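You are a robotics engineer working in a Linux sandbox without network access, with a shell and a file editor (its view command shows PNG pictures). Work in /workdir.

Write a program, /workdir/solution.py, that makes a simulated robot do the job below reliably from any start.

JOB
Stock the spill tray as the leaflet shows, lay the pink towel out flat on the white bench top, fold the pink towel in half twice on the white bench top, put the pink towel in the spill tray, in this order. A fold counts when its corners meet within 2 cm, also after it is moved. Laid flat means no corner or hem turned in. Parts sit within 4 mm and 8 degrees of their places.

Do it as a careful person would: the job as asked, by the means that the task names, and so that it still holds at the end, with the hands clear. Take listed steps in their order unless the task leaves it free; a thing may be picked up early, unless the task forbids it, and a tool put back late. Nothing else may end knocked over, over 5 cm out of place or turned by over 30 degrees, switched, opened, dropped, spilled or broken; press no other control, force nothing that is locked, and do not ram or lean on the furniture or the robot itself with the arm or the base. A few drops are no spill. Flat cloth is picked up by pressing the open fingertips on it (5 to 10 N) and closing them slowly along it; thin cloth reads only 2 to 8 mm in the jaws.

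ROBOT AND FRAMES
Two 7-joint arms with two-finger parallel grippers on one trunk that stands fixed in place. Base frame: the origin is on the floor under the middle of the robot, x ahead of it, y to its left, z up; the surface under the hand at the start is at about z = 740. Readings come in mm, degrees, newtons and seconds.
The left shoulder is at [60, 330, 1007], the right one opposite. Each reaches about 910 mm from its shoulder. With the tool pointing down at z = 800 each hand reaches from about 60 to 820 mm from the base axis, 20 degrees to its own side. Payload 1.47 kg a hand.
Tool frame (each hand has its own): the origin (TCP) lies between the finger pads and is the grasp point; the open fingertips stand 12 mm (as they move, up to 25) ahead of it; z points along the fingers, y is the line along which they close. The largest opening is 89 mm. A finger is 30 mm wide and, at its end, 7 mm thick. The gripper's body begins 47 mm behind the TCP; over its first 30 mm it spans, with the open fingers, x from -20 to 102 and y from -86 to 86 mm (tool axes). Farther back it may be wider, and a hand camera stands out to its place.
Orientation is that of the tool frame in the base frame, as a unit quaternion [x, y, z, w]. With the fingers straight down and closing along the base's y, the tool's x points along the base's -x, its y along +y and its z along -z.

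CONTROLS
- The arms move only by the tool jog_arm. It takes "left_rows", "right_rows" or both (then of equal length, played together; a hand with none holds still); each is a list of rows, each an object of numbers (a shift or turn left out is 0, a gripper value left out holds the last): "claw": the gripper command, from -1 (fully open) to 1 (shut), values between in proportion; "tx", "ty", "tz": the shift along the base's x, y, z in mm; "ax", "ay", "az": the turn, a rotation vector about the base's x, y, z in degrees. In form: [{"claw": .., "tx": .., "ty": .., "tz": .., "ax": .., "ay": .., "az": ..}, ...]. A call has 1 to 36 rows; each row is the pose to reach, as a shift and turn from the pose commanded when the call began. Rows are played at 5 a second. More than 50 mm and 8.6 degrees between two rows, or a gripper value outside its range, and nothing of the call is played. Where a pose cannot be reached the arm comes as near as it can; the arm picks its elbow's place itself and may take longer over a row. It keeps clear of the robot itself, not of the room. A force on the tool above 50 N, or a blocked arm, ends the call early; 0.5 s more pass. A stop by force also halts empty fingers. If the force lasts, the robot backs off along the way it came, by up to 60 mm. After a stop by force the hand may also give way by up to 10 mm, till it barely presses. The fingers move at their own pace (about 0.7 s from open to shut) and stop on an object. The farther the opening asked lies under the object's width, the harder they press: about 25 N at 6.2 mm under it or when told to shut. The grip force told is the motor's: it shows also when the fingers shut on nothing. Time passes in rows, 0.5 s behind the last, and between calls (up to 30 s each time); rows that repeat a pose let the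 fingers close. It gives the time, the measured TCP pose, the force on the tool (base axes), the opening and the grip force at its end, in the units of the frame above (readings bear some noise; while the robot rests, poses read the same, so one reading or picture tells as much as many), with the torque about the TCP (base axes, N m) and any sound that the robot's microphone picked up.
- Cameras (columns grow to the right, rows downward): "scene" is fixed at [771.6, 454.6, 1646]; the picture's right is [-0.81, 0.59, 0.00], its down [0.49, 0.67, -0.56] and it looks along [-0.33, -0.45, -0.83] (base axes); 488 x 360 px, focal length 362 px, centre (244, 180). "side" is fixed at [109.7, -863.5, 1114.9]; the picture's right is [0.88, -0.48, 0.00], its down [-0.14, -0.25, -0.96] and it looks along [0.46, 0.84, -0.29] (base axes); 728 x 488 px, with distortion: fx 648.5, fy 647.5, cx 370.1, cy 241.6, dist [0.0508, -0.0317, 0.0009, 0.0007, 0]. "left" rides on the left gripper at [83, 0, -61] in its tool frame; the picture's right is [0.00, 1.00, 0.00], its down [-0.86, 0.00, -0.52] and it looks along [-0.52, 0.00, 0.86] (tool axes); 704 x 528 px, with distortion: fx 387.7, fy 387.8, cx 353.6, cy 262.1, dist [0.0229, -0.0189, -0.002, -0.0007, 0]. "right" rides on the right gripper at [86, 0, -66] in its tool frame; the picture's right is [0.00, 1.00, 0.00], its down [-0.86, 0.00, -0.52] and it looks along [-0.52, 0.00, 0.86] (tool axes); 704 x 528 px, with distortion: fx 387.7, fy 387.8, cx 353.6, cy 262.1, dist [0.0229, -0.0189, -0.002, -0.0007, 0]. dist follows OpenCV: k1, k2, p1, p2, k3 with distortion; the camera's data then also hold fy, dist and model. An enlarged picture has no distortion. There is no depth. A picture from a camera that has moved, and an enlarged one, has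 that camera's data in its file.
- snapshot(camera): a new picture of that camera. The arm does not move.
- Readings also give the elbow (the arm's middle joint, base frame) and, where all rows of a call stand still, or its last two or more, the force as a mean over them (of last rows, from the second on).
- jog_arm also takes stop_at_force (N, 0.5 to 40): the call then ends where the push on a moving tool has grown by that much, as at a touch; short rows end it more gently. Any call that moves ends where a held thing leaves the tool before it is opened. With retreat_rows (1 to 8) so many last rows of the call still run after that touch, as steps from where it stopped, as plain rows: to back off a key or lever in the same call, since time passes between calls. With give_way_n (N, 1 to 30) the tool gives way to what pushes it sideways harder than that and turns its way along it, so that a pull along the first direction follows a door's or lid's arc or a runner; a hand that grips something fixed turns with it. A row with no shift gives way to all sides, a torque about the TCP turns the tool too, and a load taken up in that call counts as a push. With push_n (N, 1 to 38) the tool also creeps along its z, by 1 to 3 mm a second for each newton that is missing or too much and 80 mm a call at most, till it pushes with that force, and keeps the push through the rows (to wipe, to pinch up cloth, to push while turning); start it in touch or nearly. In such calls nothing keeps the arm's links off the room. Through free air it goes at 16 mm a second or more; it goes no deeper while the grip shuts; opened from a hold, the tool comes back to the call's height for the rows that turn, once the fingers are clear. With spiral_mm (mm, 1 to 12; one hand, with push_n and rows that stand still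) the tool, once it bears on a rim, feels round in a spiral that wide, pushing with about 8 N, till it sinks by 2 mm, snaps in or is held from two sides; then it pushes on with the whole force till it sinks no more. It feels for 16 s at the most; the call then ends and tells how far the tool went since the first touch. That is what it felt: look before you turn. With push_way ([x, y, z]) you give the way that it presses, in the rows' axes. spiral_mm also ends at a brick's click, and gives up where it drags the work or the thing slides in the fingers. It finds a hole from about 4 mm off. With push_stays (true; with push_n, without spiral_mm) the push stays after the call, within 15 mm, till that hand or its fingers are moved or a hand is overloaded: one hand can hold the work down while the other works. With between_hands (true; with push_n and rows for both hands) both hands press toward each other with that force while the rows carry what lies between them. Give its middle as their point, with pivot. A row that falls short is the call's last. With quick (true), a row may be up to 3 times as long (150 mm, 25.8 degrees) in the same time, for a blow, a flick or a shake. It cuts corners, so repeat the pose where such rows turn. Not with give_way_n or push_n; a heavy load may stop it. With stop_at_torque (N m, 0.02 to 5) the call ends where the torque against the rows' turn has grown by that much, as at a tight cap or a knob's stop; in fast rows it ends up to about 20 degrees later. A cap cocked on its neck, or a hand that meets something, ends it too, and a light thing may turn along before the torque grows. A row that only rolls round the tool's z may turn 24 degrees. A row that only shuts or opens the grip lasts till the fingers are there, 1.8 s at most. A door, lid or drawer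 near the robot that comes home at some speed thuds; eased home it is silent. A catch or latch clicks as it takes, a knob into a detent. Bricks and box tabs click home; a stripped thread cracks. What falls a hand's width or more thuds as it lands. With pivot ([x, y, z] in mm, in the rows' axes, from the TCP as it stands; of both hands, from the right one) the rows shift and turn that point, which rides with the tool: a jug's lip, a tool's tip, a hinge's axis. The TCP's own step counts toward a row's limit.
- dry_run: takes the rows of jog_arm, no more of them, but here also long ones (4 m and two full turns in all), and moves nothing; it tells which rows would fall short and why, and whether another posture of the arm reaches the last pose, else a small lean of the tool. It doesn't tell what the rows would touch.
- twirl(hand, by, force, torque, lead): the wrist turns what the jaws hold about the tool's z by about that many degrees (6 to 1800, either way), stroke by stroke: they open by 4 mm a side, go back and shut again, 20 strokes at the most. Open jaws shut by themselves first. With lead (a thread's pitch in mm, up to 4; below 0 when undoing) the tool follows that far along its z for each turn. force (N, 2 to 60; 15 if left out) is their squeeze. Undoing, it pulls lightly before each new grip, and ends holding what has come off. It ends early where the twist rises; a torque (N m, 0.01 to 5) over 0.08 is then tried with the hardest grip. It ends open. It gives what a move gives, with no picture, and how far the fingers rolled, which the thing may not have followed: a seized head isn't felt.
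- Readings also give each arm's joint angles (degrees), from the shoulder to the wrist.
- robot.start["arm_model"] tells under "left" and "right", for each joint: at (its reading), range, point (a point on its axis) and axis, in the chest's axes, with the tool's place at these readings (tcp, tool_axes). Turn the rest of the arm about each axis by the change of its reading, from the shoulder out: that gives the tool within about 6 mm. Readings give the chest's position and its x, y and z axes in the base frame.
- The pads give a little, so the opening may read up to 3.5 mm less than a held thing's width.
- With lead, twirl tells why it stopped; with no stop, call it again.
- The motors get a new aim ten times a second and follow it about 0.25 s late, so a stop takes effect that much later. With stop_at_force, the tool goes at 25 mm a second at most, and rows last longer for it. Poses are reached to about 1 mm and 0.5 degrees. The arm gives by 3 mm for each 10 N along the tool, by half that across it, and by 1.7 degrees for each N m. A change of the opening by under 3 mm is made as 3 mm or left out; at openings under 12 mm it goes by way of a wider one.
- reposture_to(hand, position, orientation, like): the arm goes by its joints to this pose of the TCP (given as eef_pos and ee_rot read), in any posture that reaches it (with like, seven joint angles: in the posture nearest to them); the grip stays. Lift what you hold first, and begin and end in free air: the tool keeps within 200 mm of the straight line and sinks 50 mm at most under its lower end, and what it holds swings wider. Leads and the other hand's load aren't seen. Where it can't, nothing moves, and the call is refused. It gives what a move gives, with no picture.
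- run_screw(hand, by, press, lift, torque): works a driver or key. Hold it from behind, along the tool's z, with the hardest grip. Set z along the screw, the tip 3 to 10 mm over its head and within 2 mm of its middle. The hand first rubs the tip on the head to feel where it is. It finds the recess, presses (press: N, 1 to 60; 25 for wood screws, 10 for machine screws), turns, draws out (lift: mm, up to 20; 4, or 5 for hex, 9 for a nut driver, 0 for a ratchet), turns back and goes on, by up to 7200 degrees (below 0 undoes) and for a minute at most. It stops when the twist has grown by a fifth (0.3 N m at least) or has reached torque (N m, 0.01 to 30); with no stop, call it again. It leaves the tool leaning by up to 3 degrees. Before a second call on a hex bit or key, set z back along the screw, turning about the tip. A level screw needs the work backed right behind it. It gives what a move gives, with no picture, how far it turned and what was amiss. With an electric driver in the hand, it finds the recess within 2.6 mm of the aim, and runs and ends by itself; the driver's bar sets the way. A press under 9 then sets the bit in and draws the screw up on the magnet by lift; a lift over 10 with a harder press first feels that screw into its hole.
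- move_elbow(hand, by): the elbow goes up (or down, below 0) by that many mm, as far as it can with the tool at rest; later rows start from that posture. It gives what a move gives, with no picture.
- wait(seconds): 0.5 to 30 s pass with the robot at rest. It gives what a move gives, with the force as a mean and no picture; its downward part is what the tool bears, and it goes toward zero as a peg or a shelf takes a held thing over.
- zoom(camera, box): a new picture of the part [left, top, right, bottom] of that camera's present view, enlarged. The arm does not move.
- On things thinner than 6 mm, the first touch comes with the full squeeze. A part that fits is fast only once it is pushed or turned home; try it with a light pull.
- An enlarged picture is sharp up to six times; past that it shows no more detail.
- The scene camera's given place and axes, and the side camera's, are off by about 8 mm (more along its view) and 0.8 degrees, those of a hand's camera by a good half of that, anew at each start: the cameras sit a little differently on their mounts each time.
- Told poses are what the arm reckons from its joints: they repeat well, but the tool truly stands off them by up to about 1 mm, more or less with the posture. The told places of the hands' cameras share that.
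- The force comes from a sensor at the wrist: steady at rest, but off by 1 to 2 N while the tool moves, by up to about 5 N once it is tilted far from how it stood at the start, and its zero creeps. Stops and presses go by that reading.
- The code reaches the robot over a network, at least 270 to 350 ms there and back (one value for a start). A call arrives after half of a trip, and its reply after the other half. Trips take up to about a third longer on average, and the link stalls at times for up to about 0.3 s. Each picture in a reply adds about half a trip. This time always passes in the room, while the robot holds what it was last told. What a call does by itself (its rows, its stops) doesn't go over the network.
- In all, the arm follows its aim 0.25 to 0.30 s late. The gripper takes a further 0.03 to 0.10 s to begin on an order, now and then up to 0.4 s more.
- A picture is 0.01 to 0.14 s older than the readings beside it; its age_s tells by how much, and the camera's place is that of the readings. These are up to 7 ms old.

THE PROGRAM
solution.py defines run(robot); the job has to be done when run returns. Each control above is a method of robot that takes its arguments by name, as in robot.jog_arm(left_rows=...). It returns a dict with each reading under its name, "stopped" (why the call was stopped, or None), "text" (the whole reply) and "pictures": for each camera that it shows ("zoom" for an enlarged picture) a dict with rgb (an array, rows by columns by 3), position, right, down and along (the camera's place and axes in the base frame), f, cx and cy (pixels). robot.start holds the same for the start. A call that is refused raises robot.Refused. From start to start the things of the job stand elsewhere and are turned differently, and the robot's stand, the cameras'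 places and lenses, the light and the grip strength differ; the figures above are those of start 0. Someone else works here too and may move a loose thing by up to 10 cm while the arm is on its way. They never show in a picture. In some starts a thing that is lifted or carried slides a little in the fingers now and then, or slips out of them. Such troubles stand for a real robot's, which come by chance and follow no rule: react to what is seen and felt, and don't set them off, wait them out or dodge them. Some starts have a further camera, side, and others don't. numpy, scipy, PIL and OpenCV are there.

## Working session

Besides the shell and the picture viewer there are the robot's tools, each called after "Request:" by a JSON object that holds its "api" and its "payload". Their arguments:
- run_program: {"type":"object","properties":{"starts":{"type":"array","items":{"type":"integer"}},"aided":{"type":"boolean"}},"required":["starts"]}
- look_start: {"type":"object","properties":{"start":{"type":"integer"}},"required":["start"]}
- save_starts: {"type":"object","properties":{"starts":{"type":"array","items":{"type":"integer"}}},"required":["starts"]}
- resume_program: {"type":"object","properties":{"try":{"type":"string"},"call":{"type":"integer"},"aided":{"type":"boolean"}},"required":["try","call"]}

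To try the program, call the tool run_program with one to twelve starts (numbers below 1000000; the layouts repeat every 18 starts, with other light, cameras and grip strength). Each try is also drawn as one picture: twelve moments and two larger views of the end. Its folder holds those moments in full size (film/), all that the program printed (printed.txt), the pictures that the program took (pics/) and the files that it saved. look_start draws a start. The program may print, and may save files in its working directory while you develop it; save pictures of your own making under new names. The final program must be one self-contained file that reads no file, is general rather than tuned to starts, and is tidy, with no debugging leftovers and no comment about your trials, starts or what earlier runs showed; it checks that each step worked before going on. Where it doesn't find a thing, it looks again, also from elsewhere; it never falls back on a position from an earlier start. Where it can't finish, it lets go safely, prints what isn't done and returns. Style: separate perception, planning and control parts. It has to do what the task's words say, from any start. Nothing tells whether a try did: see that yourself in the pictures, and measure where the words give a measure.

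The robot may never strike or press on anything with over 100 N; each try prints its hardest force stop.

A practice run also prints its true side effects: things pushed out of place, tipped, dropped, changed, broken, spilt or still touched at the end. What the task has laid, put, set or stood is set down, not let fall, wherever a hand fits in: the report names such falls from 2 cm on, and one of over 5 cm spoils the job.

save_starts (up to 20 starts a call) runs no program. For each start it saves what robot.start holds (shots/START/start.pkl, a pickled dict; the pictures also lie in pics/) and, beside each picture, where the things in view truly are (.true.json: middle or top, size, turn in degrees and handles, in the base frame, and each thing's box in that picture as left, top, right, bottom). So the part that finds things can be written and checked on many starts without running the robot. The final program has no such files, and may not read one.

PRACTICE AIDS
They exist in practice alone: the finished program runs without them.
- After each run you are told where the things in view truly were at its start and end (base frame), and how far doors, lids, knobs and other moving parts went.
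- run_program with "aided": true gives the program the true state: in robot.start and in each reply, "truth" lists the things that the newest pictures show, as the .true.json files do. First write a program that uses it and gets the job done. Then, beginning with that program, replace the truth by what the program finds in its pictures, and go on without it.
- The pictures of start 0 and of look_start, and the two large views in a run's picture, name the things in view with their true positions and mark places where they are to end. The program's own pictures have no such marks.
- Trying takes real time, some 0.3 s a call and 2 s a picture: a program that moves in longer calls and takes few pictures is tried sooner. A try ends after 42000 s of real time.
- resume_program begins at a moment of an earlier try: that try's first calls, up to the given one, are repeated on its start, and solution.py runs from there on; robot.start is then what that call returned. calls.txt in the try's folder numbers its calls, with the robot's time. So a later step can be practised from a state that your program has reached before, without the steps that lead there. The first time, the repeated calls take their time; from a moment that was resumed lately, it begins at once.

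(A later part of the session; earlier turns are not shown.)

```bash
cd /workdir && for f in dev/x_spy.py dev/x_towel.py dev/x_carry.py dev/x_var.py dev/x_loop.py dev/t1.sh dev/t2.sh dev/t3.sh dev/v1.sh dev/res.sh dev/lasts.sh dev/ft.py dev/build.sh; do echo "## $f"; cat $f; done
```

```text
## dev/x_spy.py

import pickle, time, traceback
np.set_printoptions(suppress=True, linewidth=200, precision=1)
class Spy:
    """Development wrapper: keeps the truth and the pictures."""
    def __init__(self, robot):
        self._r=robot; self.start=robot.start; self.Refused=robot.Refused; self.T={}; self.n=0; self.data=[]; self.reading=robot.start; self.rig=None; self.real={}; self.t0=time.time()
        self._note(robot.start)
    def _note(self,r):
        for t in r.get('truth',[]):
            if 'centre' in t: self.T[t['name']]=t
    def __getattr__(self,name):
        def f(**k):
            t0=time.time(); r=getattr(self._r,name)(**k); self.n+=1; self._note(r); self.real[name]=self.real.get(name,0)+time.time()-t0
            if 'left_eef_pos' in r: self.reading=r
            if r.get('stopped'): print('  [%d] stopped: %s'%(self.n,r['stopped'][:90]))
            for c,p in r.get('pictures',{}).items():
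                cam=k.get('camera',c)
                self.data.append(dict(tag=str(self.n),cam=cam,pic=p,truth=r.get('truth',[]),white=None if self.rig is None else self.rig.whites.get(cam),mount=None if self.rig is None or cam not in HANDS else self.rig.mounts[cam].copy(),reading={a:b for a,b in self.reading.items() if a not in('pictures','truth','text')}))
            return r
        return f
    def dump(self): print('REAL',round(time.time()-self.t0),{k:round(v) for k,v in self.real.items()},len(self.data),'pics'); pickle.dump(self.data,open('data.pkl','wb'))
    def err(self,name,place,period=360):
        t=self.T.get(name)
        return None if t is None or place is None else '%s %.1f z%d tilt%d'%((place.xy-t['centre'][:2]).round(1),wrap(place.yaw-t['yaw'],period),t['foot_top_z'][0],t['tilt'])
    def ferr(self,item,f):
        t=self.T.get(item.name)
        return None if t is None or f is None else '%s %.1f %s | z%d tilt%d'%((item_middle(item,f)-t['centre']).round(1),0 if item.is_round else wrap(f.yaw-t['yaw'],90),'up' if f.is_upright else 'LYING %d'%f.yaw,t['foot_top_z'][0],t['tilt'])
def trace(spy,obj,name,show=lambda r,*a,**k:r):
    f=getattr(obj,name) if not isinstance(obj,dict) else obj[name]
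    def g(*a,**k):
        r=f(*a,**k); print('  [%d t%d] %s'%(spy.n,spy.reading['time'],name),show(r,*a,**k)); return r
    if isinstance(obj,dict): obj[name]=g
    else: setattr(obj,name,g)
def trace_stock(spy,w,st):
    def inh(it):
        t=spy.T.get(it.name); return t and ((w.rig.pose('right').to_local(t['centre'])-[0,0,it.grip_height-it.height/2]).round(1),t['tilt'])
    trace(spy,st,'measure',lambda r,h,it:(h,it.name[:8],spy.ferr(it,r)))
    trace(spy,st,'search',lambda r,it:spy.ferr(it,w.world.loose.get(it)))
    trace(spy,st,'take',lambda r,it,g,fp:(g.hand,r is not None,'lean',round(norm(g.pose.lean)),fp))
    trace(spy,st,'relay',lambda r,it,g:spy.ferr(it,w.world.loose.get(it)))
    trace(spy,st,'as_held',lambda r,it,g:((r.held.pos-g.held.pos).round(1),'true',inh(it)))
    trace(spy,st,'insert',lambda r,it,g:(r,(w.rig.pose('right').pos-pocket_pose(w.world,it).pos).round(1)))
    trace(spy,st.seat.__func__.__globals__,'refine_tray',lambda r,*a:spy.err('spill tray',r))
    trace(spy,st.seat.__func__.__globals__,'fit_tray',lambda r,*a,**k:round(float(r[2]),2))
    trace(spy,st,'make_room')
    f=w.rig.follow
    def follow(paths,*a,**k):
        r=f(paths,*a,**k)
        if r==FELL_SHORT: print('  [%d] FELL SHORT'%spy.n,{h:(w.rig.pose(h).pos.round(),p[-1].pos.round(),round(p[-1].yaw),w.rig.reading[h+'_joint angles']) for h,p in paths.items()},[b for a,b in w.rig.reading.items() if 'reach' in a])
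        return r
    w.rig.follow=follow
def do_stock(spy,w):
    st=Stocker(w); trace_stock(spy,w,st)
    w.survey()
    print('mounts',{h:w.rig.mounts[h].round(2).tolist() for h in HANDS},'tray',spy.err('spill tray',w.world.tray),'leaf',spy.err('leaflet',w.world.leaflet),w.world.front_x,w.rig.reading['time'])
    for it,p in w.world.loose.items(): print('  ',it.name,spy.ferr(it,p))
    for it in KIT:
        st.stock(it); print('STOCKED',it.name,spy.ferr(it,w.world.pocket(it)),w.rig.reading['time'],spy.n)
    print('STATE',[[*map(float,p.xy.round(1)),round(float(p.yaw),1)] for p in (w.world.tray,w.world.leaflet)]+[w.world.front_x,[w.rig.mounts[h].round(2).tolist() for h in HANDS],[[round(float(x),3) for x in w.rig.whites[h]] for h in HANDS]])
## dev/x_towel.py
def corners(spy): return np.array(spy.T['pink towel']['own_corners']) if 'pink towel' in spy.T else np.zeros((4,3))
def tinfo(spy):
    t=spy.T.get('pink towel')
    if not t: return ''
    c=corners(spy); d=np.linalg.norm(c[:,None,:2]-c[None,:,:2],axis=2)
    return 'open %.2f top %d z%s d01,12,23,30,02,13 %s'%(t['lies_open'],t['top_z'],(c[:,2]-743).astype(int).tolist(),[int(d[a,b]) for a,b in((0,1),(1,2),(2,3),(3,0),(0,2),(1,3))])
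def rel(spy,way):
    """folded once: top corner minus bottom corner (out, along +y), near -y first; twice: L2..L4 minus L1 (out, toward the loose edge)"""
    c=corners(spy); A=np.array([way,across(way)]).T
    if np.ptp(c[:,:2]@A,axis=0).max()<120:
        order=ORDER or list(np.argsort(c[:,2])); c=c[order]; A[:,1]*=np.sign((c[:,:2].mean(0)-spy.T['pink towel']['centre'][:2])@A[:,1])
        d=np.linalg.norm(c[:,None,:2]-c[None,:,:2],axis=2).max()
        return ' REL %s z%s max %d'%(((c[1:,:2]-c[0,:2])@A).round().astype(int).tolist(),(c[:,2]-c[0,2]).astype(int).tolist(),d)
    A[:,1]*=np.sign(A[1,1]); i=np.argsort(c[:,1]); r=[sorted(i[k:k+2],key=lambda j:BOTTOM.index(j) if BOTTOM else c[j,2]) for k in(0,2)]
    ORDER[:]=[r[1][0],r[1][1],r[0][1],r[0][0]]
    return ' REL %s'%np.array([(c[b,:2]-c[a,:2])@A for a,b in r]).round().astype(int).tolist()
ORDER=[]; BOTTOM=[]
def which(spy,xy):
    d=np.linalg.norm(corners(spy)[:,:2]-xy[:2],axis=1); return '%d@%d'%(d.argmin(),d.min())
def trace_towel(spy,w,f):
    H=f.hands; G=f.finish.__func__.__globals__
    inwell=lambda r:outside_by(w.world.well,r.middle)[0]<0
    def obs(r,folds=0,*a):
        c=r.corners(); sides=np.linalg.norm(np.roll(c,-1,0)-c,axis=1)
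        return 'f%d cover %.2f mid %s ang %d sides %s mis %s dbt %s | %s'%(folds,r.cover,r.middle.astype(int),wrap(bearing(c[1]-c[0])-90,180),sides.round().astype(int),np.array(r.misfit(TOWEL_SHAPES[folds][0])).round().astype(int),np.sort([t.doubt for t in r.tips()])[:4].max(initial=0).round(1),tinfo(spy)[:18 if folds else 999]+(rel(spy,-f.fold_faces)+(' well %.0f %s'%(outside_by(w.world.well,r.outline).max(),(w.world.tray.to_local(r.middle)-WELL_CENTRE).round()) if inwell(r) else '') if folds else ''))
    trace(spy,H,'observe',obs)
    g=H.pinch
    def pinch(poses,pn):
        tags={h:which(spy,p.pos) for h,p in poses.items()}
        try: g(poses,pn)
        except Mishap: print('  [%d] take FAILED'%spy.n,tags,{h:w.rig.pose(h).pos.round() for h in poses}); raise
        print('  [%d] take'%spy.n,tags,{h[0]:w.rig.opening(h) for h in poses})
    H.pinch=pinch
    p0=w.rig.press
    def press(hands,*a):
        r=p0(hands,*a)
        if min(w.rig.opening(h) for h in hands)<3 or len(hands)==1: print('  [%d] press'%spy.n,{h[0]:(w.rig.opening(h),w.rig.pose(h).pos[2],w.rig.force(h)[2]) for h in hands})
        return r
    w.rig.press=press
    trace(spy,H,'stretch',lambda r,room,hold,span:('span',round(r),'side',hold.side))
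    pl=w.rig.play
    def play(paths,ops,**k):
        pl(paths,ops,**k)
        if ops[-1]==0: print('  [%d] scoop'%spy.n,{h[0]:(w.rig.opening(h),round(w.rig.force(h)[2],1)) for h in paths})
    w.rig.play=play
    def local(sps):
        out={}
        for h,sp in sps.items():
            c=corners(spy); c=c[np.argsort(np.linalg.norm(c[:,:2]-sp.pos[:2],axis=1))[:2 if f.folds==0 else 4]]
            if f.folds: c=corners(spy)[ORDER]
            else: c=c[np.argsort(c[:,2])]
            out[h[0]]=np.c_[(c[:,:2]-sp.pos[:2])@np.array([sp.way,across(sp.way)]).T,c[:,2]-743].round().astype(int).tolist()
        return str(out if f.folds==0 else out.get('r','left only')).replace(' ','')
    spy.local=local
    trace(spy,H,'follow_edge',lambda r,cloth,sps,*a:({h[0]:r[h].round().tolist() for h in r},local({h:sps[h].shifted(r[h]) for h in r})))
    def cb(r,e):
        c=corners(spy); BOTTOM[:]=list(np.argsort(c[:,2])); t=c[BOTTOM[:2]]; t=t[np.argsort(-t[:,1])]
        return str((r[1],(r[0].middle-e.middle)[:2].round().tolist(),round(r[0].way-90),'seen-true',[(r[0].spot(h)-x)[:2].round().tolist() for h,x in zip(HANDS,t)])).replace('.0','')
    trace(spy,H,'lower_edge',cb)
    sd=H.smooth_down
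    def smooth(hands,*a,**k):
        P={h:w.rig.pose(h).pos for h in hands}; c=corners(spy); I={h:min(BOTTOM[2:] if f.folds==0 and BOTTOM else range(4),key=lambda i:norm(c[i]-P[h])) for h in hands}; ops=[w.rig.opening(h) for h in hands]; sd(hands,*a,**k); c2=corners(spy)
        print('  [%d] smooth'%spy.n,ops,str({h[0]:[(x[I[h]]-P[h]).round().astype(int).tolist() for x in(c,c2)] for h in hands}).replace(' ',''))
    H.smooth_down=smooth
    lg=H.let_go
    def let_go(sps,steps):
        print('  [%d] before release'%spy.n,local(sps),w.rig.force('right').round()); lg(sps,steps); print('  [%d] after release'%spy.n,local(sps))
    H.let_go=let_go
    spy.hang=None
    trace(spy,f,'shake_out',lambda r,*a:''); trace(spy,f,'recover',lambda r,*a:'')
    c0=H.carry
    def carry(paths,*a):
        try: c0(paths,*a)
        except Mishap: print('  [%d] carry LOST'%spy.n,{h[0]:(w.rig.opening(h),w.rig.pose(h).pos.round(),p[-1].pos.round()) for h,p in paths.items()}); raise
        if spy.hang is not None and len(paths)==1:
            p=w.rig.pose('right'); sp=spy.hang; spy.hang=None; way=turn2(p.yaw-sp.yaw)@sp.way; c=corners(spy)[ORDER]-p.to_base([0,0,25])
            print('  [%d] hanging'%spy.n,str(np.c_[c[:,:2]@np.array([way,across(way)]).T,c[:,2]].round().astype(int).tolist()).replace(' ',''),'lean',(p.lean@np.array([way,across(way)]).T).round())
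    H.carry=carry
def do_towel(spy,w,more=lambda *a:0):
    f=Folder(w); trace_towel(spy,w,f); G=f.finish.__func__.__globals__; G['MOST_GOES']=15
    more(spy,w,f); p0=f.put_in_tray
    def put(*a):
        r=p0(*a)
        if r: f.spread=lambda *a:1/0
        return r
    f.put_in_tray=put
    f.finish(); print('DONE',spy.n,tinfo(spy))
def snap(rig,point,half=110,cams=('side','scene')):
    for cam in cams:
        if cam not in FIXED:
            try: FIXED[cam]=View(rig.robot._r.snapshot(camera=cam)['pictures'][cam],np.ones(3))
            except Exception: FIXED[cam]=None
        v=FIXED[cam]
        if v is None: continue
        px=v.project(np.array(point,float)); r=half/v.pixel_size(point); h,w_=v.rgb.shape[:2]
        box=[max(px[0]-r*1.3,0),max(px[1]-r,0),min(px[0]+r*1.3,w_),min(px[1]+r,h)]
        if box[2]-box[0]>10 and box[3]-box[1]>10: rig.call('zoom',camera=cam,box=[int(b) for b in box]); return
FIXED={}
def closeup(w,hand,point,outward,elev,dist=230,half=55):
    rig=w.rig; point=np.array(point,float)
    eye=point+dist*at_height(outward*np.cos(np.radians(elev)),np.sin(np.radians(elev)))
    lean=max(90-elev-35,0); p=Pose(eye,wound(hand,eye,bearing(-outward)),-lean*outward); p=replace(p,pos=eye-p.axes@CAMERA_IN_TOOL)
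    if not can_take(hand,p) or not Room(w.world).fits({hand:[p]},89): print('  cannot view',hand,elev,p.pos.round(),round(p.yaw)); return
    w.park(OTHER[hand])
    if abs(rig.pose(hand).yaw-p.yaw)>100 or rig.is_at(hand,parking(hand)): w.swing_over(hand,p)
    rig.move(hand,p,opening=89); v=rig.look(hand); px=v.project(point); r=max(half/v.pixel_size(point),44)
    rig.call('zoom',camera=hand,box=[int(b) for b in (px[0]-r*4/3,px[1]-r,px[0]+r*4/3,px[1]+r)])
## dev/x_carry.py
def watch(spy,w,f,on=True):
    rig=w.rig; H=f.hands; G=f.finish.__func__.__globals__
    trace(spy,H,'follow_end',lambda r,*a:(r,corners(spy).round().tolist()))
    l0=H.let_go
    def let_go(sp,*a):
        p=np.mean([s.pos for s in sp.values()],0)-at_height(50*list(sp.values())[0].way,-30)
        if on and f.folds: rig.look('right'); print('   held',corners(spy).round().tolist(),[s.pos.round().tolist() for s in sp.values()])
        l0(sp,*a)
        if on and f.folds: snap(rig,p,130)
    H.let_go=let_go
    c0=H.carry
    def carry(*a):
        try: c0(*a)
        except Mishap: print([l for l in rig.reading['text'].splitlines() if 'reach' in l or 'joint ang' in l or 'ft_force' in l]); raise
    H.carry=carry
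def steps(f,n,folds=0,faces=None):
    f.folds=folds; f.fold_faces=None if faces is None else np.array(faces,float)
    for _ in range(n):
        cloth=f.hands.observe(f.folds); print('   has_folds',f.folds,cloth.has_folds(f.folds))
        if not {0:f.fold_once,1:f.fold_again,2:f.put_in_tray}[f.folds](Room(f.world),cloth): print('NO PLAN'); return
    f.hands.observe(f.folds)
def pinches(spy,w,f,variants):
    rig=w.rig; H=f.hands; G=f.finish.__func__.__globals__
    for take,push in variants:
        room=Room(w.world); room.fits=lambda *a,**k:True
        cloth=H.observe(1); starts,goals=second_fold(room,cloth)
        P={h:s.pose(*take) for h,s in starts.items()}
        H.approach(P); op=take[3]
        rig.follow({h:[p.shifted(20*UP),p] for h,p in P.items()},100,openings=dict.fromkeys(P,op))
        rig.press(P,[op]*6+list(np.arange(op-4,11.9,-4))+[0.]*4,push); rig.grip(dict.fromkeys(P,0.))
        print('VAR',take,push,[(rig.opening(h),(rig.pose(h).pos-P[h].pos).round(1)) for h in P])
        rig.follow({h:[rig.pose(h).shifted(45*UP)] for h in P},60)
        rig.look('right'); rig.look('left'); print('   ',[rig.opening(h) for h in P],corners(spy).round().tolist(),rig.pose('right').pos)
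        rig.follow({h:[rig.pose(h).shifted([0,-4,-38])] for h in P},60); H.release(P,50)
def hang(spy,rig):
    c=corners(spy)[ORDER]; p=rig.pose('right'); tip=p.to_base([0,0,25.])
    d=np.linalg.norm(c-tip,axis=1); return 'HANG dist %s drop %s'%((d[1:]-d[0]).round(),(c[0,2]-c[1:,2]).round())
def bench_moves(spy,w,f,n,prep=lambda k:None):
    """pick the folded towel up and lay it on the same spot"""
    rig=w.rig; H=f.hands; G=f.finish.__func__.__globals__
    for k in range(n):
        prep(k); cloth=H.observe(2); start=into_tray(Room(w.world),cloth,f.fold_faces)[0]
        start=H.scoop(cloth,start); rig.look('right'); print('   clamped',rel(spy,-f.fold_faces),corners(spy)[ORDER[0]])
        H.carry({'right':[leaning_out('right',p) for p in start.poses(G['LIFT'])]},100)
        snap(rig,rig.pose('right').pos-100*UP,130); print('  ',hang(spy,rig))
        H.carry({'right':[leaning_out('right',p) for p in start.poses(((-230,215,0,10),(-230,172,0,10),(-160,160,0,10),(-105,135,3,10))+G['LAY'][4:])]},70)
        H.let_go({'right':start})
def folds(f):
    f.folds=0
    for step in (f.fold_once,f.fold_again): step(Room(f.world),f.hands.observe(f.folds))
def set_scoop(G,lean,depth,end=None,op=62,up=None):
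    up=5.3+(lean-38)*0.09 if up is None else up; end=depth if end is None else end
    G['SCOOP']=((15,60,lean,op),(15,up,lean,op),(-depth,up,lean,op))
    G['CLAMP']=tuple((-np.interp(o,[10,38],[end,depth]),up+.5,lean,o) for o in np.arange(op-4.0,9,-4))
def set_lay(G,lean):
    d=(10-lean)*0.25
    G['LAY']=((-255,225,0,SHUT),(-255,182,0,SHUT),(-205,165,min(lean,0),SHUT),(-165,132,lean,SHUT),(-120,98,lean,SHUT),(-70,60,lean,SHUT),(-38-d,32+d/2,lean,SHUT),(-24-d,22+d/2,lean,SHUT))
    lg=G.setdefault('LG0',G['letting_go'])
    def letting(steps):
        a,u,l,_=steps[-1]
        if l>=10: return lg(steps)
        return tuple((a+w+m*d,u+h,l+m*(10-l)*0.8,SHUT+w) for w,h,m in((8,0,0),(16,0,0),(24,1,0),(31,4,.25),(36,8,.5),(36,10,.75),(36,12,1)))
    G['letting_go']=letting
def roof(spy,w,f,op=86,push=15,shut=0,along=False,back=0,side=0,lift=70,rpush=6,pics=False,wipe=(20,45),back_wipe=0):
    """pinch the packet from above, lift it, set it down again"""
    H=f.hands; rig=w.rig; c=H.observe(2); ORDER[:]=ORDER or list(np.argsort(corners(spy)[:,2]))
    k=c.side_facing(f.fold_faces); way=unit(k[0]+k[1]-k[2]-k[3]); mid=k.mean(0)-back*way-side*across(way)
    sp=Spine(at_height(mid,740),way,0); show=lambda t:print('  ',t,spy.local({'right':sp}),rig.opening('right'),rig.pose('right').pos[2])
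    yaw=min((wound('right',mid,bearing(way)+t+90*along) for t in(0,180)),key=lambda y:abs(y-middle_yaw('right',mid)))
    p=Pose(at_height(mid,740+24+fingertip_lead(op)+8),yaw); H.approach({'right':p}); rig.move('right',p,opening=op,speed=100); show('over')
    rig.press(['right'],[op]*8+list(np.arange(op-4,max(shut,20),-4))+[shut]*4,push); rig.grip({'right':shut}); show('shut')
    if pics: snap(rig,at_height(mid,770),110,('scene',))
    q=rig.pose('right'); rig.move('right',q.shifted(lift*UP),speed=50); show('lifted')
    if pics: snap(rig,at_height(mid,730+lift),110,('scene',))
    v=wipe[0]*way+wipe[1]*across(way); b=back_wipe*unit(v)
    rig.move('right',q.shifted(at_height(-v,70)),speed=80); rig.move('right',q.shifted(at_height(-v,56)),q.shifted(at_height(b,22)),q.shifted(8*UP),speed=40); show('down')
    rig.press(['right'],[shut]*3+list(np.linspace(rig.opening('right')+6,op,14)),rpush); H.leave(['right']); show('left')
    if pics: snap(rig,at_height(mid,770),110,('scene',))
    c=H.observe(2); rig.look_closely('left',at_height(c.middle,750),115)
## dev/x_var.py
SECONDS=6500
BASE={k:globals()[k] for k in('LONG_SPAN','HALVING_PINCH','LAY_HALF','BRING_BACK','SMOOTHING')}
def vary(G,rng):
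    p=rng.choice(['A','B']); s=int(rng.integers(2))
    G.update(BASE if p=='B' else dict(LONG_SPAN=339.,HALVING_PINCH=TIP_PINCH,LAY_HALF=((170,90),(145,104)),BRING_BACK=((142,104),(120,110),(86,92),(54,64),(31,38),(16,18),(10,3)),SMOOTHING=(.4,.4)))
    set_scoop(G,52,*((10,4),(14,7))[s],op=66)
    return dict(p=str(p),s=s)
## dev/x_loop.py
def record(spy,w,f,cloth,kind,elevs):
    for xy in f.loose_corners(cloth):
        way=-f.fold_faces; out=unit(way+across(way)*np.sign((xy-cloth.middle)@across(way))); p=at_height(xy-8*out,742+5*f.folds)
        for el in elevs:
            pl=peering(Room(w.world),p,out,el)
            if pl is None: print('  cannot peer',el); continue
            hand,pose=pl; w.park(OTHER[hand])
            if norm(w.rig.pose(hand).pos-pose.pos)>150: w.swing_over(hand,pose)
            w.rig.move(hand,pose,opening=89); v=w.rig.look_closely(hand,p,55)
            if v is None: print('  out of view',el)
            else: spy.data[-1].update(kind=kind,el=el,xy=xy,out=out,way=way,order=list(ORDER),outline=cloth.outline,cycle=PAR['n'])
PAR={'n':0}
def cycle(spy,w,f,vary,seconds):
    H=f.hands; G=f.finish.__func__.__globals__; rng=np.random.default_rng(int(abs(w.world.tray.xy[0])*1000))
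    while time.time()-spy.t0<seconds:
        cloth=H.observe(f.folds or 0)
        if f.folds: f.notes=[(c,SURE) for c in f.loose_corners(cloth)]
        was=f.folds
        if was==1 and cloth.is_doubled and PAR['n']==1: record(spy,w,f,cloth,'strip',(76,))
        if f.folds is None or not cloth.has_folds(f.folds): f.folds=0 if cloth.has_folds(0) else None
        if was and not f.folds: print('  REJECTED',was)
        if f.folds==2:
            w.world.tray=w.find_tray(); intray=outside_by(w.world.well,cloth.middle)[0]<0
            record(spy,w,f,cloth,'tray' if intray else 'bench',(84,70,40) if intray else (76,40))
            if intray: f.folds=None
        if f.folds==0 and H.misses==0: PAR['n']+=1; print('PAR',PAR['n'],vary(G,rng))
        room=Room(w.world)
        try:
            step={0:f.fold_once,1:f.fold_again,2:f.put_in_tray}.get(f.folds)
            if step is None or not step(room,cloth):
                if step: print('  NO PLAN',f.folds)
                f.folds=None; f.spread(room,cloth)
        except (Mishap,spy.Refused) as e: print('  MISHAP',e,traceback.extract_tb(e.__traceback__)[-1].name); f.recover(room)
        except (KeyError,IndexError,ValueError): traceback.print_exc(file=__import__('sys').stdout); f.recover(room)
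def run(robot):
    import sys; sys.stdout=open('log.txt','w',buffering=1)
    spy=Spy(robot); w=Worker(spy); spy.rig=w.rig
    try:
        do_stock(spy,w); print('TOWEL from',spy.n); spy.data=[]; f=Folder(w); trace_towel(spy,w,f); cycle(spy,w,f,vary,SECONDS)
    except Exception: traceback.print_exc(file=sys.stdout)
    spy.dump()
## dev/t1.sh
#!/bin/bash
cd /workdir; dev/res.sh 048_start10 "f.folds=2; f.fold_faces=heading(-90.); G=f.finish.__func__.__globals__; H=f.hands; w.world.towel=rectangle((140,190),(440,190))
$1
c=H.observe(2); ORDER[:]=list(np.argsort(corners(spy)[:,2])); f.put_in_tray(Room(w.world),c); c=H.observe(2)
$2" >/dev/null
## dev/t2.sh
#!/bin/bash
cd /workdir; dev/res.sh 048_start10 "f.folds=1; f.fold_faces=heading(0.); G=f.finish.__func__.__globals__; H=f.hands; w.world.towel=rectangle((140,370),(450,215))
$1
c=H.observe(1); f.fold_again(Room(w.world),c); c=H.observe(2)
$2" >/dev/null
## dev/t3.sh
#!/bin/bash
cd /workdir; dev/res.sh ${2:-048_start10} "f.folds=2; f.fold_faces=heading(-90.); G=f.finish.__func__.__globals__; H=f.hands; w.world.towel=rectangle((140,190),(440,190))
$1" >/dev/null
## dev/v1.sh
#!/bin/bash
cd /workdir; dev/res.sh 048_start10 "f.folds=0; G=f.finish.__func__.__globals__; H=f.hands
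$1
f.fold_once(Room(w.world),H.observe(0)); c=H.observe(1)
$2" >/dev/null
## dev/res.sh
#!/bin/bash
# res.sh run "python lines to run with spy,w,rig,f"  -> builds a program that resumes with that run's known state
cd /workdir
{ echo "STATE=$(grep -h '^STATE' runs/$1/log.txt | head -1 | cut -c7-)"
cat <<'PY'
def run(robot):
    import sys; sys.stdout=open('log.txt','w',buffering=1)
    spy=Spy(robot); w=Worker(spy); spy.rig=rig=w.rig; print('STATE',STATE)
    w.world=World(Place(np.array(STATE[0][:2]),STATE[0][2]),Place(np.array(STATE[1][:2]),STATE[1][2]),STATE[2],None,{},list(KIT))
    rig.mounts.update({'left':np.array(STATE[3][0]),'right':np.array(STATE[3][1])})
    rig.whites.update({h:np.float32(x) for h,x in zip(HANDS,STATE[4])} if len(STATE)>4 else {})
    w.world.towel=rectangle((200,300),(STATE[2]+200,100))
    f=Folder(w); trace_towel(spy,w,f)
    try:
PY
echo "${2:-f.finish()}" | sed 's/^/        /'
cat <<'PY'
        print('DONE',spy.n,tinfo(spy))
    except Exception: traceback.print_exc(file=sys.stdout)
    spy.dump()
PY
} > dev/x_res.py
dev/build.sh dev/x_spy.py dev/x_towel.py dev/x_carry.py dev/x_res.py
## dev/lasts.sh
#!/bin/bash
cd /workdir; for r in $(ls runs | tail -$1); do echo $r; grep -v '^  File\|^    [a-z]\|^Traceb\|^STATE\|\^\^\|~~\|^REAL\|^DONE\|observe f0' runs/$r/log.txt | sed 's/cover.*sides//; s/dbt.*top/top/; s/np.float64//g' | cut -c1-200; done
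## dev/ft.py
"""ft.py runs : table of the fold attempts"""
import re,sys,glob
import numpy as np
def table(pats):
  rows=[]
  for run in [r for a in pats for r in sorted(glob.glob('/workdir/runs/'+a),key=lambda r:int(r.split('start')[1]))]:
    for part in open(run+'/log.txt').read().split('\nPAR ')[1:]:
        R=dict(run=run,start=run.split('start')[1],par=eval(part.split('\n')[0].split(' ',1)[1]),ev=[],rel=[],sides=[],at=[],read=[])
        for l in part.splitlines()[1:]:
            m=re.search(r'\[(\d+) t\d+\] observe f(\d).*ang (\S+) sides \[(.*?)\]',l)
            if m:
                if m[2]=='0' and R['ev'][-1:]!=['pinch'] : break
                r=re.search(r'REL (\[\[.*?\]\])',l)
                if r: R['rel'].append(eval(r[1])); R['sides'].append([int(x) for x in m[4].split()]); R['at'].append(int(m[1])); R['ev'].append(('a%s '%m[3] if m[2]=='1' else '')+r[1].replace(' ','').replace('],[','|')[1:-1]+(' M'+re.search(r'max (\d+)',l)[1] if 'max' in l else '')+('W' if 'well' in l else ' d%d'%(R['sides'][-1][0]-R['sides'][-1][2]) if m[2]=='2' else ''))
                if 'well' in l: break
            m=re.search(r"take \{.*?\} \{'l': (\S+), 'r': (\S+)\}",l)
            if m: R['ev'].append('%s/%s'%(m[1],m[2])); R['read'].append((float(m[1]),float(m[2])))
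            m=re.search(r"scoop \{'r': \((\S+),",l)
            if m: R['ev'].append('sc'+m[1])
            m=re.match(r'  (REJECTED|NO PLAN)',l)
            if m: R['ev'].append(m[1][:5]); break
            if 'MISHAP' in l: R['ev'].append(l.split()[-1])
            if 'Error' in l: R['ev'].append(l[:30])
        R['n']=re.search(r'\[(\d+)',part); R['n']=R['n'] and R['n'][1]; rows.append(R)
  return rows
if __name__=='__main__':
    for R in sorted(table(sys.argv[1:]),key=lambda R:str(list(R['par'].values())[0])): print(R['start']+'@'+str(R['n']),''.join(map(str,R['par'].values())),*R['ev'])
## dev/build.sh
#!/bin/bash
# usage: build.sh [extra dev files]
cd /workdir; cat src/*.py "$@" > solution.py; python3 -m py_compile solution.py && wc -l solution.py
```

```bash
cd /workdir && python3 dev/ft.py '101_*' | grep sc | sed 's/^\(\S*\) \(\S*\).* \(\[[^ ]*\] M[0-9]* d[-0-9]*\)/\1 \2 \3/' | cut -c1-150; nproc; grep -h "^REAL\|TOWEL from" runs/101_*/log.txt | head -8; cat src/b_things.py | head -80
```

```text
62@495 A0 [-5,0|-10,1|-22,-8] M23 d-5 sc10.4 [12,-8|-6,-4|-24,9] M40W
63@421 A1 [-2,0|-14,13|-21,4] M21 d3 sc10.5 [14,-19|-5,0|-18,9] M42W
64@445 A1 [0,-2|-4,3|-13,-12] M17 d-6 sc11.5 [9,-19|-8,6|-29,19] M53W
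64@973 A0 [7,-4|-1,8|-7,1] M14 d1 sc8.8 [16,-15|-13,29|-21,35] M62W
66@328 A0 [-2,1|-4,6|-13,-5] M14 d4 sc14.0 [8,-10|0,1|-9,5] M23W
66@709 A0 [0,9|26,-7|14,-17] M30 d13 sc10.4 [17,-20|30,-27|16,-25] M40W
66@877 A0 [5,2|12,-11|0,-17] M19 d18 sc8.4 [19,-15|24,-29|10,-31] M38W
67@265 A1 [2,5|6,0|-11,-12] M21 d-7 sc12.0 [2,1|-1,-8|-15,-5] M18W
67@674 A1 [1,0|6,10|-15,1] M22 d19 sc8.4 [4,-6|13,-10|-16,10] M35W
68@590 A1 [-5,3|-8,13|-26,8] M26 d9 sc13.3 [6,-7|-7,12|-23,21] M40W
70@463 A1 [4,-2|4,-4|-11,-20] M23 d15 sc11.2 [4,-3|2,-7|-11,-4] M15W
70@761 A0 [1,7|22,-7|5,-9] M25 d17 sc8.3 [8,-8|13,-1|-10,17] M31W
70@1006 A1 [3,-5|-3,0|-12,-13] M17 d-8 sc12.0
71@570 A0 [4,-2|2,-8|-8,-17] M19 d8 sc14.0 [8,-17|-6,-1|-13,-5] M24W
71@896 A0 [1,4|-3,10|-17,2] M18 d-1 sc8.8 [7,-7|-2,4|-14,8] M26W
64@788 B0 [0,7|2,1|0,-11] M18 d3 sc8.0 [12,-9|16,-10|1,-6] M19W
66@552 B1 [-1,4|5,-4|-7,-10] M15 d18 sc14.0 [1,-6|1,-9|-12,-9] M15W
66@1035 B0 [3,7|17,0|16,-17] M26 d-6 sc9.2
67@544 B1 [0,6|3,-3|-6,-5] M12 d-5 sc10.9 [3,-2|5,-13|-9,-3] M17W
68@279 B0 [1,9|10,8|0,-3] M14 d4 sc9.6 [8,-5|15,1|-2,8] M18W
68@826 B0 [1,7|5,2|-3,-2] M9 d-6 sc13.9 [4,-5|-5,12|-19,22] M36W
68@1018 B0 [0,5|-1,2|-6,-13] M19 d1 sc14.5
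69@513 B1 [2,2|3,5|-4,11] M11 d-4 sc8.4 [9,-11|12,-11|-12,14] M34W
70@259 B0 [7,1|24,-6|21,-24] M31 d-4 sc8.8 [21,-21|26,-15|20,-18] M30W
2
TOWEL from 158
REAL 6511 {'jog_arm': 5997, 'reposture_to': 328, 'snapshot': 168} 117 pics
TOWEL from 181
REAL 6720 {'jog_arm': 6249, 'reposture_to': 285, 'snapshot': 167} 115 pics
TOWEL from 223
REAL 6586 {'jog_arm': 6108, 'reposture_to': 273, 'snapshot': 181, 'zoom': 2} 122 pics
TOWEL from 236
REAL 6555 {'jog_arm': 6099, 'reposture_to': 242, 'snapshot': 189, 'zoom': 2} 115 pics

# ======================================================================================
# The things of the job
# ======================================================================================

@dataclass(frozen=True)
class Tint:
    hue: float
    spread: float
    least_saturation: float


YELLOW = Tint(46, 9, 0.42)
PINK = Tint(345, 13, 0.19)


@dataclass(frozen=True)
class Item:
    """A part of the kit: a cylinder (one size) or a box (two), and its pocket along the tray's rack.

    Its mark tells its top end: a height, and the HSV channel that is lower there than at the mirrored height.
    """
    name: str
    tint: Tint
    size: tuple
    height: float
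    pocket_x: float
    grip_height: float
    mark: tuple
    tinted_size: tuple
    tinted_from: float = 0.0

    @property
    def is_round(self):
        return len(self.size) == 1

    @property
    def radius(self):
        return self.size[0] / 2 if self.is_round else norm(self.size) / 2


def cross_section(size, centre=(0.0, 0.0)):
    return circle(size[0], centre) if len(size) == 1 else rectangle(size, centre)


# In the order of the leaflet's steps.
KIT = (
    Item("disinfectant bottle", Tint(3, 8, 0.45), (40,), 112, -96.0, 70, (104, 2), (24,), 96),
    Item("absorbent shaker", Tint(127, 27, 0.22), (48,), 90, -41.0, 64, (83, 2), (48.6,)),
    Item("glove pack", Tint(275, 28, 0.22), (28, 46), 85, 8.5, 62, (64, 1), (28, 46)),
    Item("waste bag roll", Tint(23, 9, 0.42), (32,), 95, 51.0, 66, (66, 1), (32,)),
    Item("wipe pack", Tint(220, 14, 0.33), (36, 36), 75, 97.0, 58, (55, 1), (36, 36)),
)

NECK = 12.0

TOWEL_LONG, TOWEL_SHORT, TOWEL_LAYER = 376.0, 276.0, 6.0

TRAY_SIZE = (250.0, 270.0)
TRAY_TOP = BENCH_Z + 32.0
TRAY_FLOOR = BENCH_Z + 4.0
POCKET_Y = 98.5
POCKET_PLAY = 3.0
WELL_CENTRE = (0.0, -34.5)
WELL_SIZE = (240.0, 191.0)


def pocket_outline(item):
    return cross_section([side + POCKET_PLAY for side in item.size], (item.pocket_x, POCKET_Y))


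LEAFLET_FOOT = (420.0, 193.0)
LEAFLET_BOARD = 300.0
LEAFLET_SLOPE = 62.0
LEAFLET_PICTURES = [(along, up) for along in (-152.0, -51.0, 50.0, 151.0) for up in (55.0, 186.0)]


def on_leaflet(spots):
    """Points of the leaflet's board, given along it and up it, in the leaflet's own frame."""
    spots = np.asarray(spots, float)
```

```bash
cd /workdir && sed -n 1,400p src/a_geometry.py | grep -v '^\s*$' | sed -n 1,200p; grep -n "def hand_points" -A32 src/h_plan.py; grep -n "def in_reach" -B8 -A50 src/h_plan.py
```

```text
"""Stock the spill tray, spread the pink towel, fold it twice and put it in the tray.
Parts: geometry, perception, planning, control, and the job that ties them together.
Units are mm, degrees and newtons, in the robot's base frame.
"""
import itertools
from dataclasses import dataclass, field, replace
import cv2
import numpy as np
from scipy import ndimage
from scipy.optimize import least_squares
from scipy.spatial import ConvexHull, cKDTree
from scipy.spatial.transform import Rotation
# ======================================================================================
# Geometry
# ======================================================================================
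BENCH_Z = 740.0
HANDS = ("left", "right")
SIDE = {"left": 1.0, "right": -1.0}
OTHER = {"left": "right", "right": "left"}
FINGERS_DOWN = np.diag([-1.0, 1.0, -1.0])
UP = np.array([0.0, 0.0, 1.0])
class Trouble(Exception):
    """A step could not be done."""
def heading(degrees):
    return np.array([np.cos(np.radians(degrees)), np.sin(np.radians(degrees))])
def bearing(vector):
    return float(np.degrees(np.arctan2(vector[1], vector[0])))
def wrap(angle, period=360.0):
    return (angle + period / 2) % period - period / 2
def norm(vector):
    return float(np.linalg.norm(vector))
def unit(vector):
    return np.asarray(vector, float) / max(norm(vector), 1e-9)
def across(vector):
    return np.array([-vector[1], vector[0]])
def turn2(degrees):
    c, s = heading(degrees)
    return np.array([[c, -s], [s, c]])
def turn3(rotvec_degrees):
    return Rotation.from_rotvec(np.radians(rotvec_degrees)).as_matrix()
def turn_onto(first, second):
    """The smallest turn that takes one direction onto another."""
    axis = np.cross(first, second)
    return turn3(unit(axis) * np.degrees(np.arctan2(norm(axis), first @ second)))
def at_height(xy, z):
    """Plane points, one or many, raised to the height z."""
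    xy = np.asarray(xy, float)[..., :2]
    return np.concatenate([xy, np.broadcast_to(np.asarray(z, float)[..., None], xy.shape[:-1] + (1,))], -1)
def rectangle(size, centre=(0.0, 0.0)):
    return np.array([[-1, -1], [1, -1], [1, 1], [-1, 1]]) * np.asarray(size, float) / 2 + centre
def circle(diameter, centre=(0.0, 0.0), count=32):
    return heading(np.arange(count) * 360.0 / count).T * diameter / 2 + centre
def outside_by(polygon, points):
    """Signed distance of plane points from a convex, anticlockwise polygon (below 0 inside)."""
    points = np.atleast_2d(points)[:, :2]
    edges = np.roll(polygon, -1, 0) - polygon
    offsets = points[:, None] - polygon[None]
    share = np.clip((offsets * edges).sum(-1) / np.maximum((edges ** 2).sum(-1), 1e-9), 0, 1)
    distance = np.linalg.norm(offsets - share[..., None] * edges, axis=-1).min(1)
    inside = (edges[:, 0] * offsets[..., 1] - edges[:, 1] * offsets[..., 0] >= 0).all(1)
    return np.where(inside, -distance, distance)
@dataclass(frozen=True)
class Place:
    """Where a thing stands on the bench."""
    xy: np.ndarray
    yaw: float = 0.0
    def to_base(self, local):
        local = np.asarray(local, float)
        return np.concatenate([local[..., :2] @ turn2(self.yaw).T + self.xy, local[..., 2:]], -1)
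    def to_local(self, points):
        points = np.asarray(points, float)
        return np.concatenate([(points[..., :2] - self.xy) @ turn2(self.yaw), points[..., 2:]], -1)
class Rigid:
    """Something with a place, pos, and its own axes, the columns of axes."""
    def to_base(self, local):
        return np.asarray(local, float) @ self.axes.T + self.pos
    def to_local(self, points):
        return (np.asarray(points, float) - self.pos) @ self.axes
    def relative(self, frame):
        return Frame(self.to_local(frame.pos), self.axes.T @ frame.axes)
    def carrying(self, frame):
        return Frame(self.to_base(frame.pos), self.axes @ frame.axes)
@dataclass(frozen=True)
class Frame(Rigid):
    """An item's pose, in the base frame or a hand's: pos is its foot, and its z runs to its top."""
    pos: np.ndarray
    axes: np.ndarray
    @property
    def is_upright(self):
        return self.axes[2, 2] > 0.9
    @property
    def yaw(self):
        return bearing(self.axes[:, 0 if self.is_upright else 2])
@dataclass(frozen=True)
class Pose(Rigid):
    """A hand's pose.
    yaw is the way its camera faces, counted without wrapping as the wrist winds up; lean is
    the level direction that the fingers are swung toward, its length being the angle.
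    """
    pos: np.ndarray
    yaw: float
    lean: np.ndarray = field(default_factory=lambda: np.zeros(2))
    @property
    def axes(self):
        return turn3([self.lean[1], -self.lean[0], 0.0]) @ turn3(self.yaw * UP) @ FINGERS_DOWN
    @staticmethod
    def from_axes(pos, axes, near_yaw):
        fingers = axes[:, 2]
        lean = unit(fingers[:2]) * np.degrees(np.arctan2(norm(fingers[:2]), -fingers[2]))
        yaw = bearing(-(turn3([-lean[1], lean[0], 0.0]) @ axes)[:, 0])
        return Pose(np.array(pos, float), near_yaw + wrap(yaw - near_yaw), lean)
    def shifted(self, shift):
        return replace(self, pos=self.pos + np.append(shift, [0.0] * (3 - len(shift))))
    def at_z(self, z):
        return replace(self, pos=at_height(self.pos, z))
    def toward(self, other, share):
        return Pose(self.pos + share * (other.pos - self.pos), self.yaw + share * (other.yaw - self.yaw),
                    self.lean + share * (other.lean - self.lean))
def turn_between(first, second):
    return float(np.hypot(second.yaw - first.yaw, norm(second.lean - first.lean)))
class View:
    """A picture with its camera's model. white is how that camera sees white, and mount is its error:
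    a turn and a shift in its own axes."""
    def __init__(self, picture, white, mount=None, hand_pose=None, opening=None):
        self.rgb = np.ascontiguousarray(picture["rgb"], np.uint8)
        self.white, self.hand_pose, self.opening = white, hand_pose, opening
        self.told_axes = Rotation.from_matrix(
            np.array([picture["right"], picture["down"], picture["along"]], float).T).as_matrix()
        self.told_position = np.array(picture["position"], float)
        self.matrix = np.array([[picture["f"], 0, picture["cx"] - 0.5],
                                [0, picture.get("fy", picture["f"]), picture["cy"] - 0.5], [0, 0, 1.0]])
        self.distortion = np.array(picture.get("dist", np.zeros(5)), float)
        self.set_mount(np.zeros(6) if mount is None else mount)
    def set_mount(self, mount):
        self.mount = np.array(mount, float)
        self.axes = self.told_axes @ turn3(mount[:3])
        self.position = self.told_position + self.told_axes @ mount[3:]
    def project(self, points):
        """Pixels of base points; points behind or far beside the camera land far outside the picture."""
        local = (np.asarray(points, float) - self.position) @ self.axes
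        depth = np.maximum(local[..., 2], 1e-3)
        x, y = np.clip(local[..., 0] / depth, -20, 20), np.clip(local[..., 1] / depth, -20, 20)
        k1, k2, p1, p2, k3 = self.distortion
        r2 = np.minimum(x * x + y * y, 2.0)
        radial = 1 + r2 * (k1 + r2 * (k2 + r2 * k3))
        u = x * radial + 2 * p1 * x * y + p2 * (r2 + 2 * x * x)
        v = y * radial + 2 * p2 * x * y + p1 * (r2 + 2 * y * y)
        return np.stack([u, v], -1) * np.diag(self.matrix)[:2] + self.matrix[:2, 2]
    def rays(self, pixels):
        pixels = np.asarray(pixels, float)
        flat = cv2.undistortPoints(pixels.reshape(-1, 1, 2), self.matrix, self.distortion).reshape(pixels.shape)
        return at_height(flat, 1.0) @ self.axes.T
    def on_level(self, pixels, z):
        """Where the rays through these pixels meet the height z."""
        rays = self.rays(pixels)
        return self.position + rays * ((z - self.position[2]) / np.minimum(rays[..., 2:], -1e-6))
    def shows(self, pixels, margin=2.0):
        rows, columns = self.rgb.shape[:2]
        return ((pixels[..., 0] >= margin) & (pixels[..., 0] <= columns - 1 - margin)
                & (pixels[..., 1] >= margin) & (pixels[..., 1] <= rows - 1 - margin))
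    def pixel_size(self, point):
        """Millimetres that one pixel covers at this point."""
        return float((np.asarray(point) - self.position) @ self.axes[:, 2]) / self.matrix[0, 0]
def sample(image, pixels):
    """Image values between pixels, for an array of pixel places of shape (a, b, 2)."""
    return cv2.remap(image, pixels.astype(np.float32), None, cv2.INTER_LINEAR, borderMode=cv2.BORDER_CONSTANT)
92:def hand_points(opening):
93-    """Points that fill a hand, in its tool frame."""
94-    half = opening / 2
95-    parts = [block((-20, 20), (-half - 42, half + 42), (-77, -47)), block((60, 104), (-24, 24), (-85, -47)),
96-             block((-65, 65), (-65, 65), (-300, -90), 33.0)]
97-    for side in (-1, 1):
98-        parts.append(block((-15, 15), (side * half, side * (half + 11)), (-20, fingertip_lead(opening))))
99-        parts.append(block((-15, 15), (side * half, side * (half + 26)), (-47, -25)))
100-    return np.vstack(parts)
101-
102-
103-def in_reach(hand, pose):
104-    fingers = pose.axes[:, 2]
105-    to_shoulder = SHOULDER[hand] - (pose.pos - WRIST_BEHIND_TCP * fingers)
106-    along = to_shoulder @ fingers
107-    span = np.hypot(along, norm(to_shoulder - along * fingers) - WRIST_OFFSET)
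108-    return ARM_SPAN[0] < span < ARM_SPAN[1]
109-
110-
111-def middle_yaw(hand, xy):
112-    """The yaw at which the wrist has the most play."""
113-    return bearing(np.asarray(xy)[:2] - SHOULDER[hand][:2]) + SIDE[hand] * 172.0
114-
115-
116-def wound(hand, xy, yaw):
117-    """This yaw as the wrist would count it at that place."""
118-    return middle_yaw(hand, xy) + wrap(yaw - middle_yaw(hand, xy))
119-
120-
121-def can_take(hand, pose):
122-    return in_reach(hand, pose) and abs(pose.yaw - middle_yaw(hand, pose.pos)) < 152.0
123-
124-
95-    parts = [block((-20, 20), (-half - 42, half + 42), (-77, -47)), block((60, 104), (-24, 24), (-85, -47)),
96-             block((-65, 65), (-65, 65), (-300, -90), 33.0)]
97-    for side in (-1, 1):
98-        parts.append(block((-15, 15), (side * half, side * (half + 11)), (-20, fingertip_lead(opening))))
99-        parts.append(block((-15, 15), (side * half, side * (half + 26)), (-47, -25)))
100-    return np.vstack(parts)
101-
102-
103:def in_reach(hand, pose):
104-    fingers = pose.axes[:, 2]
105-    to_shoulder = SHOULDER[hand] - (pose.pos - WRIST_BEHIND_TCP * fingers)
106-    along = to_shoulder @ fingers
107-    span = np.hypot(along, norm(to_shoulder - along * fingers) - WRIST_OFFSET)
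108-    return ARM_SPAN[0] < span < ARM_SPAN[1]
109-
110-
111-def middle_yaw(hand, xy):
112-    """The yaw at which the wrist has the most play."""
113-    return bearing(np.asarray(xy)[:2] - SHOULDER[hand][:2]) + SIDE[hand] * 172.0
114-
115-
116-def wound(hand, xy, yaw):
117-    """This yaw as the wrist would count it at that place."""
118-    return middle_yaw(hand, xy) + wrap(yaw - middle_yaw(hand, xy))
119-
120-
121-def can_take(hand, pose):
122-    return in_reach(hand, pose) and abs(pose.yaw - middle_yaw(hand, pose.pos)) < 152.0
123-
124-
125-def route(hand, start, goal, world, opening, load=None, but=()):
126-    """Waypoints from one pose to another: up, across at the lowest clear height, and down.
127-
128-    A load is kept high enough to slide in the fingers, over the bench, and round tall things if that is not far.
129-    """
130-    relief = Relief(world.solids(but))
131-    shares = np.linspace(0, 1, 41)
132-    turned = [start.toward(goal, share).axes for share in shares]
133-    offsets = np.array([hand_points(opening) @ axes.T for axes in turned])
134-    if load is not None:
135-        offsets = np.hstack([offsets, [load @ axes.T - ROOM_TO_SLIDE * UP for axes in turned]])
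136-    way = (goal.pos - start.pos)[:2]
137-    best = (np.inf, None)
138-    for aside in (0,) if load is None else (0, 50, -50, 100, -100, 160, -160, 220, -220):
139-        via = start.toward(goal, 0.5).shifted(aside * across(unit(way)))
140-        track = np.array([np.interp(shares, [0, 0.5, 1], [start.pos[k], via.pos[k], goal.pos[k]]) for k in (0, 1)]).T
141-        z = relief.lift(offsets + at_height(track, 0.0)[:, None])
142-        cost = 5 * z + np.hypot(norm(way), 2 * aside)
143-        if cost < best[0] and (aside == 0 or in_reach(hand, via.at_z(z)) and via.pos[0] > world.front_x + 50):
144-            best = (cost, [pose.at_z(max(z, pose.pos[2])) for pose in (start, via, goal)])
145-    return [drawn_in(hand, pose) for pose in best[1]] + [goal]
146-
147-
148-def drawn_in(hand, pose):
149-    """The pose, moved level toward the shoulder until the arm reaches it."""
150-    way = unit((SHOULDER[hand] - pose.pos)[:2])
151-    for shift in np.arange(0.0, 400.0, 5.0):
152-        if in_reach(hand, pose.shifted(shift * way)):
153-            return pose.shifted(shift * way)
```

```bash
cd /workdir && dev/lasts.sh 2 | cut -c1-170
```

```text
105_start10
  [2 t885] observe f2  [184 137 182 133] mis [ 5  9 10] top 772  REL [[2, 1], [3, -4], [-10, -2]] z[0, 6, 16, 25] max 13
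  [8] press {'r': (22.4, (778.3), (11.91))}
  [9] take {'right': '1@104'} {'r': 22.4}
  [10] carry LOST {'r': (20.0, array([448., 192., 857.]), array([451., 196., 868.]))}
<run_path>.Mishap
106_start10
  [2 t885] observe f2  [183 137 182 133] mis [ 5  9 11] top 772  REL [[2, 1], [3, -4], [-10, -2]] z[0, 6, 16, 25] max 13
  [8] press {'r': (22.4, (778.0), (11.73))}
  [9] take {'right': '1@104'} {'r': 22.4}
  [14] press {'r': (86.4, (764.1), (3.1))}
  [15] smooth [19.6] {'r':[[-26,-84,-31],[-40,-93,-32]]}
  [18 t946] observe f2  [159  85 167 116] mis [53 19  8] top 797  REL [[-7, 8], [0, 23], [-9, 32]] z[0, 0, 7, 14] max 33 well -24 [2. 5.]
```

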